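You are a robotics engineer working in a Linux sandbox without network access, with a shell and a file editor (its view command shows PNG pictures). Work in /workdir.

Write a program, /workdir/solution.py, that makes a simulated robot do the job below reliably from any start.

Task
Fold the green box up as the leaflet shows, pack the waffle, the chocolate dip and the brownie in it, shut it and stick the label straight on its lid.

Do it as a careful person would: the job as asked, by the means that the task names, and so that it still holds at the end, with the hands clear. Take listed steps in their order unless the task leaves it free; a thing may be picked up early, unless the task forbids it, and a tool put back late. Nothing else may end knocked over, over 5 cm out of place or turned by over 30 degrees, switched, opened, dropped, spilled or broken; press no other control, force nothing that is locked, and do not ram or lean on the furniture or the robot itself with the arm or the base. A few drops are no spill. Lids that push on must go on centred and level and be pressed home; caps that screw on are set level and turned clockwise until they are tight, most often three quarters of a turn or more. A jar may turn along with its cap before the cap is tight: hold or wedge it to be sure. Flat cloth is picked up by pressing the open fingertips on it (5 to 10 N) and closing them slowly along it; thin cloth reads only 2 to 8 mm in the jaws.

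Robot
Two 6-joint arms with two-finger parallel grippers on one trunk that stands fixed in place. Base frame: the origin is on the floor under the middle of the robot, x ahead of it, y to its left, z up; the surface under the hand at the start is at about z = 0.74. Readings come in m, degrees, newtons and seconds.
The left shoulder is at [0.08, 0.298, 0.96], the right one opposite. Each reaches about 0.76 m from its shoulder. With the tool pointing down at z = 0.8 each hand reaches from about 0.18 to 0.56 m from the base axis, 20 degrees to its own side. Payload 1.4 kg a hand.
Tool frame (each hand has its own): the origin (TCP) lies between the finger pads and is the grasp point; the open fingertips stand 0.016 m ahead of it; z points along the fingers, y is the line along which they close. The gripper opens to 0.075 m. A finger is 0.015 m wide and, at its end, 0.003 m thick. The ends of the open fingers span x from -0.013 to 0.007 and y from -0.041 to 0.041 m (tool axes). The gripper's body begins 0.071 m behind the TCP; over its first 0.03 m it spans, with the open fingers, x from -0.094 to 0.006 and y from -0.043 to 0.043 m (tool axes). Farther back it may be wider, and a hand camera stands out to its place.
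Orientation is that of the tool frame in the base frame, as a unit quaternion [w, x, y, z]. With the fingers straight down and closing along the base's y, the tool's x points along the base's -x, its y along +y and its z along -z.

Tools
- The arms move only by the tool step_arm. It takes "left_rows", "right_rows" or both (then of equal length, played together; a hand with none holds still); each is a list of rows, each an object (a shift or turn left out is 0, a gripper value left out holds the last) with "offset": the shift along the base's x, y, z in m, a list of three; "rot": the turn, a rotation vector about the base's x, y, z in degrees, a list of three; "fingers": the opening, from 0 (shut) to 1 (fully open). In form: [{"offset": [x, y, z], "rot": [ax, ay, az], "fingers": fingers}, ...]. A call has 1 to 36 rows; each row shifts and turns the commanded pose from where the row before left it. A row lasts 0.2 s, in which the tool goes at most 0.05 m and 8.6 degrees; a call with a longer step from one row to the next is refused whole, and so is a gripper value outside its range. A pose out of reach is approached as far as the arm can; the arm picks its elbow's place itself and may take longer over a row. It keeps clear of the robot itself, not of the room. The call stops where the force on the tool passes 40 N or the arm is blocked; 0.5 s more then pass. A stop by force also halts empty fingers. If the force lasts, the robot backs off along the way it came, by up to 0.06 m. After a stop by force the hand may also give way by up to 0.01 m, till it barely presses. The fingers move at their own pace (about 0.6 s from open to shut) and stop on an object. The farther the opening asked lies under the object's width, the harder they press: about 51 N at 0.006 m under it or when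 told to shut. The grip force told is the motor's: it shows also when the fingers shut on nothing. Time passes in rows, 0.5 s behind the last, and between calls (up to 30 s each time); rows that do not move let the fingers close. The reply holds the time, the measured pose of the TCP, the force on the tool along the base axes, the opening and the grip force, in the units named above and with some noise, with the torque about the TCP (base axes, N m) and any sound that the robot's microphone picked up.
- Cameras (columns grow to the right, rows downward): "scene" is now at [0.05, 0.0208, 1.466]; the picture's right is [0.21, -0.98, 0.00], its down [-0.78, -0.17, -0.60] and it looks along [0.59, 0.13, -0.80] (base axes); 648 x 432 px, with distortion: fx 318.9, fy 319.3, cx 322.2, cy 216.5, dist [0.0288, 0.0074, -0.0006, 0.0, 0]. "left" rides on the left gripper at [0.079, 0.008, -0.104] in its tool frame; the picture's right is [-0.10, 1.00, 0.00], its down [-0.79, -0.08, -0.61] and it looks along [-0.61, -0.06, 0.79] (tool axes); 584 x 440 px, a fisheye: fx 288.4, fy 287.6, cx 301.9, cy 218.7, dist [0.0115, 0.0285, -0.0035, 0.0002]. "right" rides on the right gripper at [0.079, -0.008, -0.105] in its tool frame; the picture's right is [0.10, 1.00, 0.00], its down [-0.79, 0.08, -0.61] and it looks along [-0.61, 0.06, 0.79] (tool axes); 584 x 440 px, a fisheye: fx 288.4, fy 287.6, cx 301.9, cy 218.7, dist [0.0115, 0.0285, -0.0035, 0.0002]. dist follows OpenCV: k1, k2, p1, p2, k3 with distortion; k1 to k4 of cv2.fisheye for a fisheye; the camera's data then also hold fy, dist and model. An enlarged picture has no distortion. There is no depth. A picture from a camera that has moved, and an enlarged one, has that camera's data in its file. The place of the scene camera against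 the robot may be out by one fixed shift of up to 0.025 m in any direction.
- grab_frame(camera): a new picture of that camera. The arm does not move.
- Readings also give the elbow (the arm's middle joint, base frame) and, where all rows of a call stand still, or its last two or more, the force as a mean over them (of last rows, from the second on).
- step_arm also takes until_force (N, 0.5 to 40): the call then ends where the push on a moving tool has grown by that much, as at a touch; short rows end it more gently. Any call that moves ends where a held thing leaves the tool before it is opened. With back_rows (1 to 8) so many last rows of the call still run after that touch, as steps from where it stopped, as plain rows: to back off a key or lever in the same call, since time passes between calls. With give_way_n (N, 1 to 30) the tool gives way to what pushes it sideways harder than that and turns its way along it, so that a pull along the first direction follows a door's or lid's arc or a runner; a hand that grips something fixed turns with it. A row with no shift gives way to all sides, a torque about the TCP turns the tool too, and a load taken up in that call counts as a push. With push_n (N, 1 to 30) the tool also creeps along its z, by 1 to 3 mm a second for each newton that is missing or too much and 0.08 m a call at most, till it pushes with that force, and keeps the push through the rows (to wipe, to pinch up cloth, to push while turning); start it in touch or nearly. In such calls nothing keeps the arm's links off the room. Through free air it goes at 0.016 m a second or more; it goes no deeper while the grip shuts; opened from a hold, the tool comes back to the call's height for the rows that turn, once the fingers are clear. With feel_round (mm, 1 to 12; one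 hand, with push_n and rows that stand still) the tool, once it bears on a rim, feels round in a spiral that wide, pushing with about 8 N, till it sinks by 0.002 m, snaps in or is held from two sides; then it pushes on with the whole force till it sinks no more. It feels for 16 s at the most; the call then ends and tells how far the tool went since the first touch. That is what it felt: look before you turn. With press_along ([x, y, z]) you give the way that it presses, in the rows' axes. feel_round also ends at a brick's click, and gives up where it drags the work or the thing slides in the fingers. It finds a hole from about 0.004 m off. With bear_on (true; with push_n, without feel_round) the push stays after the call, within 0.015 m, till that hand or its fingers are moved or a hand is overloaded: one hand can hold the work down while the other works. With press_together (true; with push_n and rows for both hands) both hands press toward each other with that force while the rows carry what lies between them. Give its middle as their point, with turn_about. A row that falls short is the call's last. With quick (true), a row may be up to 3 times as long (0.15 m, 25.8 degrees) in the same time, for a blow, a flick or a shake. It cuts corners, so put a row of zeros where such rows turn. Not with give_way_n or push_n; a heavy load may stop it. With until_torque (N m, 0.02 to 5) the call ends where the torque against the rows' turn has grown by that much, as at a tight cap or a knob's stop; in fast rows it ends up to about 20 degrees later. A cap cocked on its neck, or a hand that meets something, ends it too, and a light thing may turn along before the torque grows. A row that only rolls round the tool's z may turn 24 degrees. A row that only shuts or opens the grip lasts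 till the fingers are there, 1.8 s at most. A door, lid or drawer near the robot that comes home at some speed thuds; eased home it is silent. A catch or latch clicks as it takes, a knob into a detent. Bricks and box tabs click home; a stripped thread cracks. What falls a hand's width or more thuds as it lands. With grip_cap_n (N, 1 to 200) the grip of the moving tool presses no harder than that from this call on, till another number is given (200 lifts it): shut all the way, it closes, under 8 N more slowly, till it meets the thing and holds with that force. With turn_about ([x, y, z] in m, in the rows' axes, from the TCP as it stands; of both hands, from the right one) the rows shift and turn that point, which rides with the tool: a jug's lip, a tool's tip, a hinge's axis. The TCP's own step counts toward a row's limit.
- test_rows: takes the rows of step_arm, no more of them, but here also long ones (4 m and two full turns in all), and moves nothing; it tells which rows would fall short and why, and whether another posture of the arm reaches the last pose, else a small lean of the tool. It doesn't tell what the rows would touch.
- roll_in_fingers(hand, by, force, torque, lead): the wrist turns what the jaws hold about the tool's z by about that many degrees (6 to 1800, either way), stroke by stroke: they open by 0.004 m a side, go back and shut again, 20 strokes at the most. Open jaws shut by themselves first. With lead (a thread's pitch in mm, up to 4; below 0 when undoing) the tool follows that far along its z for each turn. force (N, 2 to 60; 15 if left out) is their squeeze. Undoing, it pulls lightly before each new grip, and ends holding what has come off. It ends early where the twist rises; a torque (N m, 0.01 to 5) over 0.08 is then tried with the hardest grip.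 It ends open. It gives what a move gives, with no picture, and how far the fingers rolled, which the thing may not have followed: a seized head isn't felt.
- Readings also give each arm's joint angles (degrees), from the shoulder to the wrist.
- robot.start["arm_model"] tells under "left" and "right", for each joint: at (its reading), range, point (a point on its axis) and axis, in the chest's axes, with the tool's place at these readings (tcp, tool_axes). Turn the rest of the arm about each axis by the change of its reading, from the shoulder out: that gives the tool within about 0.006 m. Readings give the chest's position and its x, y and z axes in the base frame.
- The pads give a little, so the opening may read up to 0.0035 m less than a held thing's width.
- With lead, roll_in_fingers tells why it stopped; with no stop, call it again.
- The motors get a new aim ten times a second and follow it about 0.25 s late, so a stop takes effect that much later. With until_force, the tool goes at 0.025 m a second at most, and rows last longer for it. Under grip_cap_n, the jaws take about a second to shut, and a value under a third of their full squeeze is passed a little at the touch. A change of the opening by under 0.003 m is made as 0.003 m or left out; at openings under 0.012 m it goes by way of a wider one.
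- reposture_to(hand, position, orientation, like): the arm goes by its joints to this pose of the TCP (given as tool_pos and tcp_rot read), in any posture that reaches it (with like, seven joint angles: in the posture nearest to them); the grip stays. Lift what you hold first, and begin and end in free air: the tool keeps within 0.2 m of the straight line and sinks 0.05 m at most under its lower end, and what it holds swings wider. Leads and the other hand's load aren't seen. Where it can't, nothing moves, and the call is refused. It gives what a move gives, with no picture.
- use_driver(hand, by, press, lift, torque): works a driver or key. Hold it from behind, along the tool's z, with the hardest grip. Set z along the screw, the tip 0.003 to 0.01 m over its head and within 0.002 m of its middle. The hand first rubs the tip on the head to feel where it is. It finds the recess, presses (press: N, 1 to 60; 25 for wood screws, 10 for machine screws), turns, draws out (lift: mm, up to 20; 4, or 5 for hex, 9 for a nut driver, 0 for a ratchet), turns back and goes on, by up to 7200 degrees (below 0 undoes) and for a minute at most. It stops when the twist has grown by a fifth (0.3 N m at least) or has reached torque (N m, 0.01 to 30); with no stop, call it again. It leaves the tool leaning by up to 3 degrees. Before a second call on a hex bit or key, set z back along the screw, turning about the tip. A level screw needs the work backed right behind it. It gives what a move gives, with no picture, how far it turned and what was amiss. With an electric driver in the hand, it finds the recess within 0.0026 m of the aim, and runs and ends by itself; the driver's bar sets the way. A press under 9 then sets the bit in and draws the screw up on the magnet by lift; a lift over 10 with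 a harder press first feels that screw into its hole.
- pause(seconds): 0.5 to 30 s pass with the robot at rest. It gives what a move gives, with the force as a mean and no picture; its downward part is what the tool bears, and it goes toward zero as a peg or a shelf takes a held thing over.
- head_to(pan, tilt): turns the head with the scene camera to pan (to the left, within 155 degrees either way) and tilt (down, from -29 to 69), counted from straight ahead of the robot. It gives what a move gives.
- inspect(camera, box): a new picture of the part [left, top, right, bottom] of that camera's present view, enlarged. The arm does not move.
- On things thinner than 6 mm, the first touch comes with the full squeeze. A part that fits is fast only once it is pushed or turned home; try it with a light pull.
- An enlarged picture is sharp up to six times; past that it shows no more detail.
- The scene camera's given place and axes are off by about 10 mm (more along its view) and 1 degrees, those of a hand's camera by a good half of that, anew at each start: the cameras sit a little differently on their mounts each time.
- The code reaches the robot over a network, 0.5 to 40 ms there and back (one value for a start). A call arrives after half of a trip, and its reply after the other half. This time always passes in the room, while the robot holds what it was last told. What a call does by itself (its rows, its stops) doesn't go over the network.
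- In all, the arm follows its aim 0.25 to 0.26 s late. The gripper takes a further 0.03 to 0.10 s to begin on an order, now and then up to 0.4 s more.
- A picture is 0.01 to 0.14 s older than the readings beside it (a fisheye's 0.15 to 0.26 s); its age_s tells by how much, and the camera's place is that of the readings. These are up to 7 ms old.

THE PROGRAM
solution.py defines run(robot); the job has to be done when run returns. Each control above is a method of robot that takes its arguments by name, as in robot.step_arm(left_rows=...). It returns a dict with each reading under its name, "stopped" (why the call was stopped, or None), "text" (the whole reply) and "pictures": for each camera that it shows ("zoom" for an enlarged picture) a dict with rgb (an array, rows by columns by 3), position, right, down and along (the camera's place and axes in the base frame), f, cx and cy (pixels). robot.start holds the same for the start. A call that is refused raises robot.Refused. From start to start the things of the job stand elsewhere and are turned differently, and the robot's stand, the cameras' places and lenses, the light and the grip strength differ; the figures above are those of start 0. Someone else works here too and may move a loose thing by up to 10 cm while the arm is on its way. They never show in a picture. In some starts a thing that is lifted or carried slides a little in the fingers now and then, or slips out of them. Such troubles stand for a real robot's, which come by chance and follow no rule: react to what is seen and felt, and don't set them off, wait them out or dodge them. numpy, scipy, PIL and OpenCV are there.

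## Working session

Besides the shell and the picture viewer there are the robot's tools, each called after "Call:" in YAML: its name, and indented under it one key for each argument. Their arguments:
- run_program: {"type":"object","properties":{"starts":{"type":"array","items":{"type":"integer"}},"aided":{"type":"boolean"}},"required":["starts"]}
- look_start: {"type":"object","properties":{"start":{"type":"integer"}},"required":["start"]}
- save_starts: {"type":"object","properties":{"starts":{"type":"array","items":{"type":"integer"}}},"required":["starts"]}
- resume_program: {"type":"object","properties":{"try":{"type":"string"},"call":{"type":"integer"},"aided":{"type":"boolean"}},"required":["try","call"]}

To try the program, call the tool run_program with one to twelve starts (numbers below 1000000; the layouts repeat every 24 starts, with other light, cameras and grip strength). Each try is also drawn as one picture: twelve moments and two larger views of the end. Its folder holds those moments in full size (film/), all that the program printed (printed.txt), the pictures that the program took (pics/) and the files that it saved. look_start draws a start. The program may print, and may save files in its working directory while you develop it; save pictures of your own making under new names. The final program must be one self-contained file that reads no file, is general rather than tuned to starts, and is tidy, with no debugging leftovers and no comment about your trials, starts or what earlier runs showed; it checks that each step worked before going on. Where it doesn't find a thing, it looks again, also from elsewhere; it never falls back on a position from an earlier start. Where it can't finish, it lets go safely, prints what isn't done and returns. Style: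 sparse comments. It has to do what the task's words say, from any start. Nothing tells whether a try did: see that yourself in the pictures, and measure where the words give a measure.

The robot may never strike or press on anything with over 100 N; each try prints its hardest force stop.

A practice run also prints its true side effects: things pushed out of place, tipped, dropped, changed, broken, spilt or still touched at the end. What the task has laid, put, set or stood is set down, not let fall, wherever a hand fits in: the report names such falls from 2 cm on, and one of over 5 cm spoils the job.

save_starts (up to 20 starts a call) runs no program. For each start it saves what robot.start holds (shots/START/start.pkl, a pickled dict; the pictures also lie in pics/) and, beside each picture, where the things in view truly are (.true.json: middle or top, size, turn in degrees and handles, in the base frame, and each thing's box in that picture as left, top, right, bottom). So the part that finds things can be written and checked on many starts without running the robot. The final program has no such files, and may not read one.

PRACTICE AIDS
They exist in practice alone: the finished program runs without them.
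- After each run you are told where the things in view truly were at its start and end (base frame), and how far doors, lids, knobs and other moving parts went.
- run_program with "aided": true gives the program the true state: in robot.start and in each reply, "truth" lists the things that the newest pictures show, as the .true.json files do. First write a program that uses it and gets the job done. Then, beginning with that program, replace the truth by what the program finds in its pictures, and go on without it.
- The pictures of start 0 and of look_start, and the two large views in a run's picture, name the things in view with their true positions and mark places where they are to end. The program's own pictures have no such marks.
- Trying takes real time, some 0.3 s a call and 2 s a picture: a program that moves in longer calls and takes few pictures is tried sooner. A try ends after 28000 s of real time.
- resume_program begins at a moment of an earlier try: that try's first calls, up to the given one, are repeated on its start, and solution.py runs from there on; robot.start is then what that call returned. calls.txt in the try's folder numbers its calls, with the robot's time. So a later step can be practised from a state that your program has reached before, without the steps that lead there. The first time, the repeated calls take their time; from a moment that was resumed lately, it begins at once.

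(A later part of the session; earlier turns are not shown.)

Call:
run_program:
  starts: [0,2,6,9,13,19,3,16]
  aided: true

```text
start 0: the program ran to its end; ended at 749 s after 427 calls; force stops 4, the hardest at 40 N; side effects: waffle box right back ear is still touched; picture: runs/079_start0/film.png
truly, at the start (base frame, m): green box middle [0.432, 0.085, 0.741], turned -76.0 degrees; waffle middle [0.457, 0.403, 0.749], turned 129.0 degrees; green box inside top [0.435, 0.086, 0.743], turned -76.0 degrees; chocolate dip middle [0.32, 0.573, 0.748], turned -28.0 degrees; brownie middle [0.336, 0.398, 0.748], turned 170.0 degrees; label middle [0.402, -0.283, 0.815], turned -84.0 degrees; label feeder middle [0.439, -0.279, 0.777], turned -84.0 degrees; green box left inner wall middle [0.379, 0.29, 0.741], turned to 0.0 degrees (shut 90.0, open 0.0); green box left front ear middle [0.309, 0.185, 0.741], turned to -0.0 degrees (shut 90.0, open 0.0); green box left wall top middle [0.388, 0.255, 0.741], turned to 0.0 degrees (shut 90.0, open 0.0); green box left outer wall middle [0.397, 0.219, 0.741], turned to 0.0 degrees (shut 90.0, open 0.0); green box left back ear middle [0.491, 0.233, 0.741], turned to 0.0 degrees (shut 90.0, open 0.0); green box front wall middle [0.339, 0.062, 0.741], turned to 0.0 degrees (shut 90.0, open 0.0); green box right inner wall middle [0.485, -0.119, 0.741], turned to 0.0 degrees (shut 90.0, open 0.0); green box back wall middle [0.524, 0.109, 0.741], turned to -0.0 degrees (shut 90.0, open 0.0); green box right front ear middle [0.372, -0.062, 0.741], turned to -0.0 degrees (shut 90.0, open 0.0)
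truly, at the end (base frame, m): green box middle [0.461, 0.079, 0.741], turned -93.0 degrees; waffle middle [0.465, 0.427, 0.749], turned 130.0 degrees; green box inside top [0.465, 0.079, 0.743], turned -93.0 degrees; chocolate dip middle [0.32, 0.573, 0.748], turned -28.0 degrees; brownie middle [0.336, 0.398, 0.748], turned 170.0 degrees; label middle [0.402, -0.283, 0.815], turned -84.0 degrees; green box right back ear middle [0.49, -0.017, 0.774], turned to 102.0 degrees (shut 90.0, open 0.0); green box right front ear middle [0.423, -0.021, 0.774], turned to 87.5 degrees (shut 90.0, open 0.0); green box right outer wall middle [0.454, -0.055, 0.757], turned to 26.7 degrees (shut 90.0, open 0.0); green box right wall top middle [0.453, -0.087, 0.775], turned to 26.6 degrees (shut 90.0, open 0.0); green box right inner wall middle [0.452, -0.106, 0.806], turned to 6.0 degrees (shut 90.0, open 0.0); green box back wall middle [0.521, 0.076, 0.776], turned to 91.4 degrees (shut 90.0, open 0.0); green box right lid wing middle [0.515, -0.041, 0.87], turned to 0.8 degrees (shut 90.0, open 0.0); green box front wall middle [0.4, 0.082, 0.775], turned to 91.2 degrees (shut 90.0, open 0.0); green box lid middle [0.52, 0.076, 0.869], turned to -1.5 degrees (shut 90.0, open 0.0); green box left inner wall middle [0.464, 0.159, 0.786], turned to 94.5 degrees (shut 90.0, open 0.0)
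truly, parts that move: green box left inner wall turns from 90 (shut) to 0 (open) degrees: 0 at the start, 0 to 122.4 on the way, 94.5 at the end; green box left front ear turns from 90 (shut) to 0 (open) degrees: -0 at the start, -78.9 to 172 on the way, 89.6 at the end; green box left wall top turns from 90 (shut) to 0 (open) degrees: 0 at the start, -0.1 to 68.7 on the way, 53.5 at the end; green box left outer wall turns from 90 (shut) to 0 (open) degrees: 0 at the start, -3.6 to 90.5 on the way, 89.1 at the end; green box left back ear turns from 90 (shut) to 0 (open) degrees: 0 at the start, 0 to 172 on the way, 89.6 at the end; green box front wall turns from 90 (shut) to 0 (open) degrees: 0 at the start, 0 to 161.8 on the way, 91.2 at the end; green box right inner wall turns from 90 (shut) to 0 (open) degrees: 0 at the start, 0 to 18.5 on the way, 6 at the end; green box back wall turns from 90 (shut) to 0 (open) degrees: -0 at the start, -0 to 92.2 on the way, 91.4 at the end

start 2: the program ran to its end; ended at 510 s after 317 calls; force stops 1, the hardest at 40 N; side effects: waffle box is still touched; picture: runs/079_start2/film.png
truly, at the start (base frame, m): green box middle [0.404, -0.057, 0.741], turned -89.0 degrees; waffle middle [0.737, 0.215, 0.749], turned 39.0 degrees; green box inside top [0.408, -0.057, 0.743], turned -89.0 degrees; chocolate dip middle [0.379, 0.241, 0.748], turned -14.0 degrees; brownie middle [0.619, 0.247, 0.748], turned 58.0 degrees; label middle [0.387, -0.423, 0.815], turned -121.0 degrees; green box right front ear middle [0.312, -0.186, 0.741], turned to -0.0 degrees (shut 90.0, open 0.0); green box right outer wall middle [0.406, -0.194, 0.741], turned to 0.0 degrees (shut 90.0, open 0.0);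 green box right wall top middle [0.407, -0.232, 0.741], turned to 0.0 degrees (shut 90.0, open 0.0); green box right inner wall middle [0.407, -0.268, 0.741], turned to 0.0 degrees (shut 90.0, open 0.0); green box front wall middle [0.309, -0.058, 0.741], turned to 0.0 degrees (shut 90.0, open 0.0); green box right back ear middle [0.5, -0.183, 0.741], turned to 0.0 degrees (shut 90.0, open 0.0); green box back wall middle [0.5, -0.055, 0.741], turned to -0.0 degrees (shut 90.0, open 0.0); green box right lid wing middle [0.596, -0.171, 0.741], turned to 0.0 degrees (shut 90.0, open 0.0); green box left front ear middle [0.308, 0.069, 0.741], turned to -0.0 degrees (shut 90.0, open 0.0); label feeder middle [0.42, -0.442, 0.777], turned -121.0 degrees
truly, at the end (base frame, m): green box middle [0.47, 0.038, 0.741], turned -98.0 degrees; waffle middle [0.555, 0.366, 0.749], turned 37.0 degrees; green box inside top [0.474, 0.037, 0.743], turned -98.0 degrees; chocolate dip middle [0.367, 0.348, 0.748], turned -14.0 degrees; brownie middle [0.434, 0.426, 0.748], turned 58.0 degrees; label middle [0.387, -0.423, 0.815], turned -121.0 degrees; green box front wall middle [0.405, 0.047, 0.775], turned to 82.3 degrees (shut 90.0, open 0.0); green box left front ear middle [0.446, 0.141, 0.778], turned to 92.2 degrees (shut 90.0, open 0.0); green box back wall middle [0.565, 0.025, 0.741], turned to -0.0 degrees (shut 90.0, open 0.0); green box left outer wall middle [0.488, 0.169, 0.761], turned to 33.8 degrees (shut 90.0, open 0.0); green box left back ear middle [0.577, 0.122, 0.769], turned to 94.8 degrees (shut 90.0, open 0.0); green box left wall top middle [0.492, 0.198, 0.782], turned to 26.1 degrees (shut 90.0, open 0.0); green box right back ear middle [0.551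, -0.07, 0.769], turned to 97.1 degrees (shut 90.0, open 0.0); green box left inner wall middle [0.494, 0.214, 0.815], turned to 4.0 degrees (shut 90.0, open 0.0); green box right outer wall middle [0.452, -0.098, 0.741], turned to -0.0 degrees (shut 90.0, open 0.0); green box right front ear middle [0.371, -0.07, 0.771], turned to -42.3 degrees (shut 90.0, open 0.0)
truly, parts that move: green box right front ear turns from 90 (shut) to 0 (open) degrees: -0 at the start, -78.9 to -0 on the way, -42.3 at the end; green box right outer wall turns from 90 (shut) to 0 (open) degrees: 0 at the start, 0 to 0.7 on the way, -0 at the end; green box right wall top turns from 90 (shut) to 0 (open) degrees: 0 at the start, 0 to 0.4 on the way, 0.3 at the end; green box right inner wall turns from 90 (shut) to 0 (open) degrees: 0 at the start, 0 to 0 on the way, -0 at the end; green box front wall turns from 90 (shut) to 0 (open) degrees: 0 at the start, 0 to 161.9 on the way, 82.3 at the end; green box right back ear turns from 90 (shut) to 0 (open) degrees: 0 at the start, 0 to 172 on the way, 97.1 at the end; green box back wall turns from 90 (shut) to 0 (open) degrees: -0 at the start, -0 to -0 on the way, -0 at the end; green box right lid wing turns from 90 (shut) to 0 (open) degrees: 0 at the start, 0 to 0.9 on the way, 0.9 at the end

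start 6: the program ran to its end; ended at 1294 s after 762 calls; force stops 0; side effects: none; picture: runs/079_start6/film.png
truly, at the start (base frame, m): green box middle [0.464, 0.207, 0.741], turned 160.0 degrees; waffle middle [0.487, 0.477, 0.749], turned 83.0 degrees; green box inside top [0.463, 0.203, 0.743], turned 160.0 degrees; chocolate dip middle [0.34, 0.428, 0.748], turned -86.0 degrees; brownie middle [0.276, 0.526, 0.748], turned -27.0 degrees; label middle [0.31, -0.199, 0.815], turned -95.0 degrees; green box right lid wing middle [0.289, 0.069, 0.741], turned to 0.0 degrees (shut 90.0, open 0.0); green box lid middle [0.399, 0.029, 0.741], turned to -0.0 degrees (shut 90.0, open 0.0); green box right back ear middle [0.312, 0.162, 0.741], turned to 0.0 degrees (shut 90.0, open 0.0); green box tuck flap middle [0.368, -0.056, 0.741], turned to -0.0 degrees (shut 90.0, open 0.0); green box back wall middle [0.432, 0.117, 0.741], turned to -0.0 degrees (shut 90.0, open 0.0); green box right outer wall middle [0.335, 0.254, 0.741], turned to 0.0 degrees (shut 90.0, open 0.0); label feeder middle [0.348, -0.202, 0.777], turned -95.0 degrees; green box right wall top middle [0.3, 0.267, 0.741], turned to 0.0 degrees (shut 90.0, open 0.0); green box right inner wall middle [0.266, 0.28, 0.741], turned to 0.0 degrees (shut 90.0, open 0.0); green box left lid wing middle [0.509, -0.012, 0.741], turned to 0.0 degrees (shut 90.0, open 0.0)
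truly, at the end (base frame, m): label middle [0.394, -0.007, 0.809], turned -96.0 degrees; label feeder middle [0.347, -0.204, 0.777], turned -94.0 degrees; green box left wall top middle [0.434, 0.121, 0.81], turned to 85.8 degrees (shut 90.0, open 0.0)
truly, parts that move: green box right lid wing turns from 90 (shut) to 0 (open) degrees: 0 at the start, 0 to 161.2 on the way, 89.2 at the end; green box lid turns from 90 (shut) to 0 (open) degrees: -0 at the start, -2.2 to 91.1 on the way, 91.1 at the end; green box right back ear turns from 90 (shut) to 0 (open) degrees: 0 at the start, 0 to 172 on the way, 89.6 at the end; green box tuck flap turns from 90 (shut) to 0 (open) degrees: -0 at the start, -0.1 to 132.5 on the way, 88.5 at the end; green box back wall turns from 90 (shut) to 0 (open) degrees: -0 at the start, -0 to 91.1 on the way, 91.1 at the end; green box right outer wall turns from 90 (shut) to 0 (open) degrees: 0 at the start, 0 to 90.5 on the way, 89.7 at the end; green box right wall top turns from 90 (shut) to 0 (open) degrees: 0 at the start, -0.9 to 99.1 on the way, 80.9 at the end; green box right inner wall turns from 90 (shut) to 0 (open) degrees: 0 at the start, -1.4 to 110.6 on the way, 98.4 at the end

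start 9: the program ran to its end; ended at 639 s after 371 calls; force stops 1, the hardest at 40 N; side effects: waffle box right back ear is still touched; picture: runs/079_start9/film.png
truly, at the start (base frame, m): green box middle [0.397, -0.025, 0.741], turned -87.0 degrees; waffle middle [0.607, 0.253, 0.749], turned -78.0 degrees; green box inside top [0.401, -0.025, 0.743], turned -87.0 degrees; chocolate dip middle [0.5, 0.401, 0.748], turned 154.0 degrees; brownie middle [0.375, 0.326, 0.748], turned -4.0 degrees; label middle [0.546, -0.444, 0.815], turned -97.0 degrees; green box right front ear middle [0.31, -0.158, 0.741], turned to -0.0 degrees (shut 90.0, open 0.0); green box front wall middle [0.301, -0.031, 0.741], turned to 0.0 degrees (shut 90.0, open 0.0); green box right outer wall middle [0.405, -0.163, 0.741], turned to 0.0 degrees (shut 90.0, open 0.0); green box right wall top middle [0.407, -0.2, 0.741], turned to 0.0 degrees (shut 90.0, open 0.0); green box right inner wall middle [0.409, -0.237, 0.741], turned to 0.0 degrees (shut 90.0, open 0.0); green box right back ear middle [0.498, -0.147, 0.741], turned to 0.0 degrees (shut 90.0, open 0.0); green box back wall middle [0.492, -0.02, 0.741], turned to -0.0 degrees (shut 90.0, open 0.0); green box left front ear middle [0.295, 0.096, 0.741], turned to -0.0 degrees (shut 90.0, open 0.0); green box left outer wall middle [0.389, 0.112, 0.741], turned to 0.0 degrees (shut 90.0, open 0.0); green box left wall top middle [0.386, 0.149, 0.741], turned to 0.0 degrees (shut 90.0, open 0.0)
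truly, at the end (base frame, m): green box middle [0.459, 0.026, 0.741], turned -93.0 degrees; waffle middle [0.58, 0.3, 0.749], turned -78.0 degrees; green box inside top [0.463, 0.026, 0.743], turned -93.0 degrees; chocolate dip middle [0.5, 0.401, 0.748], turned 154.0 degrees; brownie middle [0.375, 0.326, 0.748], turned -4.0 degrees; green box right back ear middle [0.488, -0.069, 0.774], turned to 104.8 degrees (shut 90.0, open 0.0); green box right front ear middle [0.42, -0.073, 0.774], turned to 87.1 degrees (shut 90.0, open 0.0); green box right outer wall middle [0.452, -0.109, 0.754], turned to 21.6 degrees (shut 90.0, open 0.0); green box right wall top middle [0.45, -0.143, 0.769], turned to 28.5 degrees (shut 90.0, open 0.0); green box back wall middle [0.52, 0.022, 0.776], turned to 91.4 degrees (shut 90.0, open 0.0); green box right inner wall middle [0.449, -0.163, 0.8], turned to 6.8 degrees (shut 90.0, open 0.0); green box front wall middle [0.399, 0.029, 0.775], turned to 91.2 degrees (shut 90.0, open 0.0); green box right lid wing middle [0.512, -0.095, 0.87], turned to 0.8 degrees (shut 90.0, open 0.0); green box lid middle [0.519, 0.023, 0.869], turned to -1.5 degrees (shut 90.0, open 0.0); green box left inner wall middle [0.464, 0.106, 0.785], turned to 90.7 degrees (shut 90.0, open 0.0); green box left back ear middle [0.498, 0.124, 0.774], turned to 89.6 degrees (shut 90.0, open 0.0)
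truly, parts that move: green box right front ear turns from 90 (shut) to 0 (open) degrees: -0 at the start, -78.9 to 172 on the way, 87.1 at the end; green box front wall turns from 90 (shut) to 0 (open) degrees: 0 at the start, 0 to 161.9 on the way, 91.2 at the end; green box right outer wall turns from 90 (shut) to 0 (open) degrees: 0 at the start, 0 to 61 on the way, 21.6 at the end; green box right wall top turns from 90 (shut) to 0 (open) degrees: 0 at the start, -0.2 to 54.3 on the way, 28.5 at the end; green box right inner wall turns from 90 (shut) to 0 (open) degrees: 0 at the start, 0 to 19.3 on the way, 6.8 at the end; green box right back ear turns from 90 (shut) to 0 (open) degrees: 0 at the start, 0 to 172 on the way, 104.8 at the end; green box back wall turns from 90 (shut) to 0 (open) degrees: -0 at the start, -0 to 92.2 on the way, 91.4 at the end; green box left front ear turns from 90 (shut) to 0 (open) degrees: -0 at the start, -78.9 to 172 on the way, 89.6 at the end

start 13: the program ran to its end; ended at 1307 s after 780 calls; force stops 0; side effects: none; picture: runs/079_start13/film.png
truly, at the start (base frame, m): green box middle [0.551, 0.025, 0.741], turned 59.0 degrees; waffle middle [0.537, 0.402, 0.749], turned -91.0 degrees; green box inside top [0.547, 0.027, 0.743], turned 59.0 degrees; chocolate dip middle [0.41, 0.321, 0.748], turned 25.0 degrees; label middle [0.44, -0.296, 0.815], turned -92.0 degrees; green box tuck flap middle [0.311, 0.169, 0.741], turned to -0.0 degrees (shut 90.0, open 0.0); green box lid middle [0.388, 0.123, 0.741], turned to -0.0 degrees (shut 90.0, open 0.0); green box right lid wing middle [0.449, 0.223, 0.741], turned to 0.0 degrees (shut 90.0, open 0.0); green box left lid wing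 middle [0.327, 0.022, 0.741], turned to 0.0 degrees (shut 90.0, open 0.0); green box left back ear middle [0.404, -0.036, 0.741], turned to 0.0 degrees (shut 90.0, open 0.0); green box back wall middle [0.469, 0.074, 0.741], turned to -0.0 degrees (shut 90.0, open 0.0); green box right back ear middle [0.536, 0.183, 0.741], turned to 0.0 degrees (shut 90.0, open 0.0); green box left inner wall middle [0.441, -0.156, 0.741], turned to 0.0 degrees (shut 90.0, open 0.0); green box left wall top middle [0.46, -0.125, 0.741], turned to 0.0 degrees (shut 90.0, open 0.0); green box left outer wall middle [0.479, -0.093, 0.741], turned to 0.0 degrees (shut 90.0, open 0.0); green box right outer wall middle [0.622, 0.142, 0.741], turned to 0.0 degrees (shut 90.0, open 0.0)
truly, at the end (base frame, m): label middle [0.37, 0.002, 0.81], turned -116.0 degrees; label feeder middle [0.478, -0.297, 0.777], turned -92.0 degrees; green box left wall top middle [0.413, 0.114, 0.81], turned to 86.0 degrees (shut 90.0, open 0.0); green box left outer wall middle [0.415, 0.117, 0.776], turned to 89.6 degrees (shut 90.0, open 0.0); green box left inner wall middle [0.412, 0.11, 0.776], turned to 93.4 degrees (shut 90.0, open 0.0); green box left lid wing middle [0.41, 0.106, 0.782], turned to 89.1 degrees (shut 90.0, open 0.0)
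truly, parts that move: green box tuck flap turns from 90 (shut) to 0 (open) degrees: -0 at the start, -0 to 138.9 on the way, 88.5 at the end; green box lid turns from 90 (shut) to 0 (open) degrees: -0 at the start, -3.9 to 91.1 on the way, 91.1 at the end; green box right lid wing turns from 90 (shut) to 0 (open) degrees: 0 at the start, -1.3 to 160 on the way, 89.9 at the end; green box left lid wing turns from 90 (shut) to 0 (open) degrees: 0 at the start, -3 to 165.3 on the way, 89.1 at the end; green box left back ear turns from 90 (shut) to 0 (open) degrees: 0 at the start, 0 to 172 on the way, 89.5 at the end; green box back wall turns from 90 (shut) to 0 (open) degrees: -0 at the start, -0 to 91.1 on the way, 91.1 at the end; green box right back ear turns from 90 (shut) to 0 (open) degrees: 0 at the start, 0 to 172 on the way, 89.6 at the end; green box left inner wall turns from 90 (shut) to 0 (open) degrees: 0 at the start, 0 to 120.8 on the way, 93.4 at the end

start 19: the program ran to its end; ended at 1174 s after 700 calls; force stops 0; side effects: waffle label is still touched; picture: runs/079_start19/film.png
truly, at the start (base frame, m): green box middle [0.455, -0.081, 0.741], turned -119.0 degrees; waffle middle [0.627, 0.272, 0.749], turned 133.0 degrees; green box inside top [0.458, -0.083, 0.743], turned -119.0 degrees; chocolate dip middle [0.495, 0.284, 0.748], turned 61.0 degrees; brownie middle [0.396, 0.412, 0.748], turned 42.0 degrees; label middle [0.522, -0.446, 0.815], turned -98.0 degrees; green box right front ear middle [0.311, -0.147, 0.741], turned to -0.0 degrees (shut 90.0, open 0.0); green box front wall middle [0.372, -0.035, 0.741], turned to 0.0 degrees (shut 90.0, open 0.0); green box right outer wall middle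 [0.389, -0.201, 0.741], turned to 0.0 degrees (shut 90.0, open 0.0); green box right wall top middle [0.37, -0.234, 0.741], turned to 0.0 degrees (shut 90.0, open 0.0); green box right inner wall middle [0.353, -0.266, 0.741], turned to 0.0 degrees (shut 90.0, open 0.0); green box left front ear middle [0.434, 0.076, 0.741], turned to -0.0 degrees (shut 90.0, open 0.0); green box right back ear middle [0.476, -0.238, 0.741], turned to 0.0 degrees (shut 90.0, open 0.0); green box back wall middle [0.539, -0.127, 0.741], turned to -0.0 degrees (shut 90.0, open 0.0); green box left outer wall middle [0.521, 0.039, 0.741], turned to 0.0 degrees (shut 90.0, open 0.0); green box left wall top middle [0.539, 0.072, 0.741], turned to 0.0 degrees (shut 90.0, open 0.0)
truly, at the end (base frame, m): brownie middle [0.416, 0.059, 0.751], turned -93.0 degrees; label middle [0.234, -0.462, 0.935], turned 156.0 degrees; label feeder middle [0.56, -0.452, 0.777], turned -98.0 degrees; green box left wall top middle [0.441, 0.124, 0.81], turned to 80.0 degrees (shut 90.0, open 0.0)
truly, parts that move: green box right front ear turns from 90 (shut) to 0 (open) degrees: -0 at the start, -78.9 to 172 on the way, 89.6 at the end; green box front wall turns from 90 (shut) to 0 (open) degrees: 0 at the start, 0 to 162.1 on the way, 89.3 at the end; green box right outer wall turns from 90 (shut) to 0 (open) degrees: 0 at the start, -0.1 to 90.5 on the way, 89.7 at the end; green box right wall top turns from 90 (shut) to 0 (open) degrees: 0 at the start, -0.2 to 99.2 on the way, 81.5 at the end; green box right inner wall turns from 90 (shut) to 0 (open) degrees: 0 at the start, 0 to 110.7 on the way, 97.8 at the end; green box left front ear turns from 90 (shut) to 0 (open) degrees: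 -0 at the start, -78.9 to 172 on the way, 89.6 at the end; green box right back ear turns from 90 (shut) to 0 (open) degrees: 0 at the start, 0 to 172 on the way, 89.6 at the end; green box back wall turns from 90 (shut) to 0 (open) degrees: -0 at the start, -0 to 91.1 on the way, 91.1 at the end

start 3: the program ran to its end; ended at 529 s after 319 calls; force stops 1, the hardest at 40 N; side effects: waffle box is still touched; picture: runs/079_start3/film.png
truly, at the start (base frame, m): green box middle [0.322, 0.001, 0.741], turned -81.0 degrees; waffle middle [0.607, 0.261, 0.749], turned -84.0 degrees; green box inside top [0.326, 0.002, 0.743], turned -81.0 degrees; chocolate dip middle [0.375, 0.326, 0.748], turned -84.0 degrees; brownie middle [0.274, 0.312, 0.748], turned 22.0 degrees; label middle [0.316, -0.376, 0.815], turned -101.0 degrees; green box left inner wall middle [0.289, 0.21, 0.741], turned to 0.0 degrees (shut 90.0, open 0.0); green box left wall top middle [0.295, 0.174, 0.741], turned to 0.0 degrees (shut 90.0, open 0.0); green box left outer wall middle [0.301, 0.137, 0.741], turned to 0.0 degrees (shut 90.0, open 0.0); green box left back ear middle [0.395, 0.142, 0.741], turned to 0.0 degrees (shut 90.0, open 0.0); green box front wall middle [0.228, -0.014, 0.741], turned to 0.0 degrees (shut 90.0, open 0.0); green box right front ear middle [0.249, -0.139, 0.741], turned to -0.0 degrees (shut 90.0, open 0.0); green box left front ear middle [0.209, 0.112, 0.741], turned to -0.0 degrees (shut 90.0, open 0.0); green box right outer wall middle [0.344, -0.134, 0.741], turned to 0.0 degrees (shut 90.0, open 0.0); green box right wall top middle [0.35, -0.171, 0.741], turned to 0.0 degrees (shut 90.0, open 0.0); green box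 left lid wing middle [0.491, 0.147, 0.741], turned to 0.0 degrees (shut 90.0, open 0.0)
truly, at the end (base frame, m): green box middle [0.424, 0.024, 0.741], turned -93.0 degrees; waffle middle [0.542, 0.309, 0.749], turned -85.0 degrees; green box inside top [0.428, 0.024, 0.743], turned -93.0 degrees; chocolate dip middle [0.398, 0.37, 0.748], turned -84.0 degrees; brownie middle [0.274, 0.312, 0.748], turned 22.0 degrees; label middle [0.316, -0.376, 0.815], turned -101.0 degrees; green box front wall middle [0.364, 0.027, 0.775], turned to 92.1 degrees (shut 90.0, open 0.0); green box left front ear middle [0.397, 0.125, 0.773], turned to 91.1 degrees (shut 90.0, open 0.0); green box back wall middle [0.519, 0.018, 0.745], turned to 6.1 degrees (shut 90.0, open 0.0); green box left outer wall middle [0.432, 0.157, 0.758], turned to 29.0 degrees (shut 90.0, open 0.0); green box left back ear middle [0.52, 0.116, 0.772], turned to 95.7 degrees (shut 90.0, open 0.0); green box right front ear middle [0.385, -0.073, 0.773], turned to 91.1 degrees (shut 90.0, open 0.0); green box left wall top middle [0.433, 0.188, 0.777], turned to 28.7 degrees (shut 90.0, open 0.0); green box right back ear middle [0.509, -0.08, 0.772], turned to 93.3 degrees (shut 90.0, open 0.0); green box left inner wall middle [0.434, 0.206, 0.81], turned to 4.7 degrees (shut 90.0, open 0.0); green box right outer wall middle [0.416, -0.109, 0.758], turned to 29.0 degrees (shut 90.0, open 0.0)
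truly, parts that move: green box left inner wall turns from 90 (shut) to 0 (open) degrees: 0 at the start, 0 to 16.3 on the way, 4.7 at the end; green box left wall top turns from 90 (shut) to 0 (open) degrees: 0 at the start, -0.3 to 58.1 on the way, 28.7 at the end; green box left outer wall turns from 90 (shut) to 0 (open) degrees: 0 at the start, -0.1 to 65.2 on the way, 29 at the end; green box left back ear turns from 90 (shut) to 0 (open) degrees: 0 at the start, 0 to 172 on the way, 95.7 at the end; green box front wall turns from 90 (shut) to 0 (open) degrees: 0 at the start, 0 to 162.1 on the way, 92.1 at the end; green box right front ear turns from 90 (shut) to 0 (open) degrees: -0 at the start, -78.9 to 172 on the way, 91.1 at the end; green box left front ear turns from 90 (shut) to 0 (open) degrees: -0 at the start, -78.9 to 172 on the way, 91.1 at the end; green box right outer wall turns from 90 (shut) to 0 (open) degrees: 0 at the start, 0 to 65.9 on the way, 29 at the end

start 16: the program ran to its end; ended at 1158 s after 705 calls; force stops 0; side effects: none; picture: runs/079_start16/film.png
truly, at the start (base frame, m): green box middle [0.481, 0.034, 0.741], turned -150.0 degrees; waffle middle [0.568, 0.347, 0.749], turned -28.0 degrees; green box inside top [0.483, 0.03, 0.743], turned -150.0 degrees; chocolate dip middle [0.375, 0.432, 0.748], turned 8.0 degrees; brownie middle [0.316, 0.316, 0.748], turned 173.0 degrees; label middle [0.313, -0.264, 0.815], turned -103.0 degrees; green box right inner wall middle [0.299, -0.073, 0.741], turned to 0.0 degrees (shut 90.0, open 0.0); green box right wall top middle [0.33, -0.055, 0.741], turned to 0.0 degrees (shut 90.0, open 0.0); green box right front ear middle [0.324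, 0.05, 0.741], turned to -0.0 degrees (shut 90.0, open 0.0); green box right outer wall middle [0.363, -0.036, 0.741], turned to 0.0 degrees (shut 90.0, open 0.0); green box right back ear middle [0.419, -0.112, 0.741], turned to 0.0 degrees (shut 90.0, open 0.0); green box front wall middle [0.433, 0.116, 0.741], turned to 0.0 degrees (shut 90.0, open 0.0); label feeder middle [0.35, -0.273, 0.777], turned -103.0 degrees; green box back wall middle [0.53, -0.049, 0.741], turned to -0.0 degrees (shut 90.0, open 0.0); green box right lid wing middle [0.476, -0.19, 0.741], turned to 0.0 degrees (shut 90.0, open 0.0); green box left front ear middle [0.543, 0.18, 0.741], turned to -0.0 degrees (shut 90.0, open 0.0)
truly, at the end (base frame, m): label middle [0.313, -0.264, 0.815], turned -103.0 degrees; label feeder middle [0.35, -0.273, 0.777], turned -103.0 degrees; green box right wall top middle [0.427, -0.126, 0.81], turned to 85.8 degrees (shut 90.0, open 0.0)
truly, parts that move: green box right inner wall turns from 90 (shut) to 0 (open) degrees: 0 at the start, 0 to 110.9 on the way, 93.6 at the end; green box right wall top turns from 90 (shut) to 0 (open) degrees: 0 at the start, -0.4 to 99.4 on the way, 85.8 at the end; green box right front ear turns from 90 (shut) to 0 (open) degrees: -0 at the start, -78.8 to 172 on the way, 89.5 at the end; green box right outer wall turns from 90 (shut) to 0 (open) degrees: 0 at the start, -0.2 to 90.5 on the way, 89.6 at the end; green box right back ear turns from 90 (shut) to 0 (open) degrees: 0 at the start, 0 to 172 on the way, 89.6 at the end; green box front wall turns from 90 (shut) to 0 (open) degrees: 0 at the start, -0.2 to 162.2 on the way, 89.3 at the end; green box back wall turns from 90 (shut) to 0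 (open) degrees: -0 at the start, -0 to 91.1 on the way, 91.1 at the end; green box right lid wing turns from 90 (shut) to 0 (open) degrees: 0 at the start, -1.5 to 160.6 on the way, 89.2 at the end
```

```bash
cd /workdir; ls; ls runs | tail -20; wc -l src/*.py exp/aid.py
```

```text
__pycache__
build.sh
exp
last.sh
pics
runs
shots
solution.py
src
src_bak_050
src_bak_065
src_bak_070
src_bak_071
src_bak_073
src_bak_074
src_bak_078
start0
tmp
074_start2
074_start6
074_start9
075_start2
076_start2
077_start2
078_start0
078_start13
078_start19
078_start2
078_start6
078_start9
079_start0
079_start13
079_start16
079_start19
079_start2
079_start3
079_start6
079_start9
  143 src/00_head.py
  159 src/10_model.py
  356 src/20_arm.py
  127 src/30_calib.py
  154 src/50_job.py
   54 src/55_slide.py
  162 src/56_food.py
   79 src/57_layout.py
  288 src/60_fold.py
  122 src/70_lid.py
   77 src/75_label.py
  160 src/80_main.py
   57 exp/aid.py
 1938 total
```

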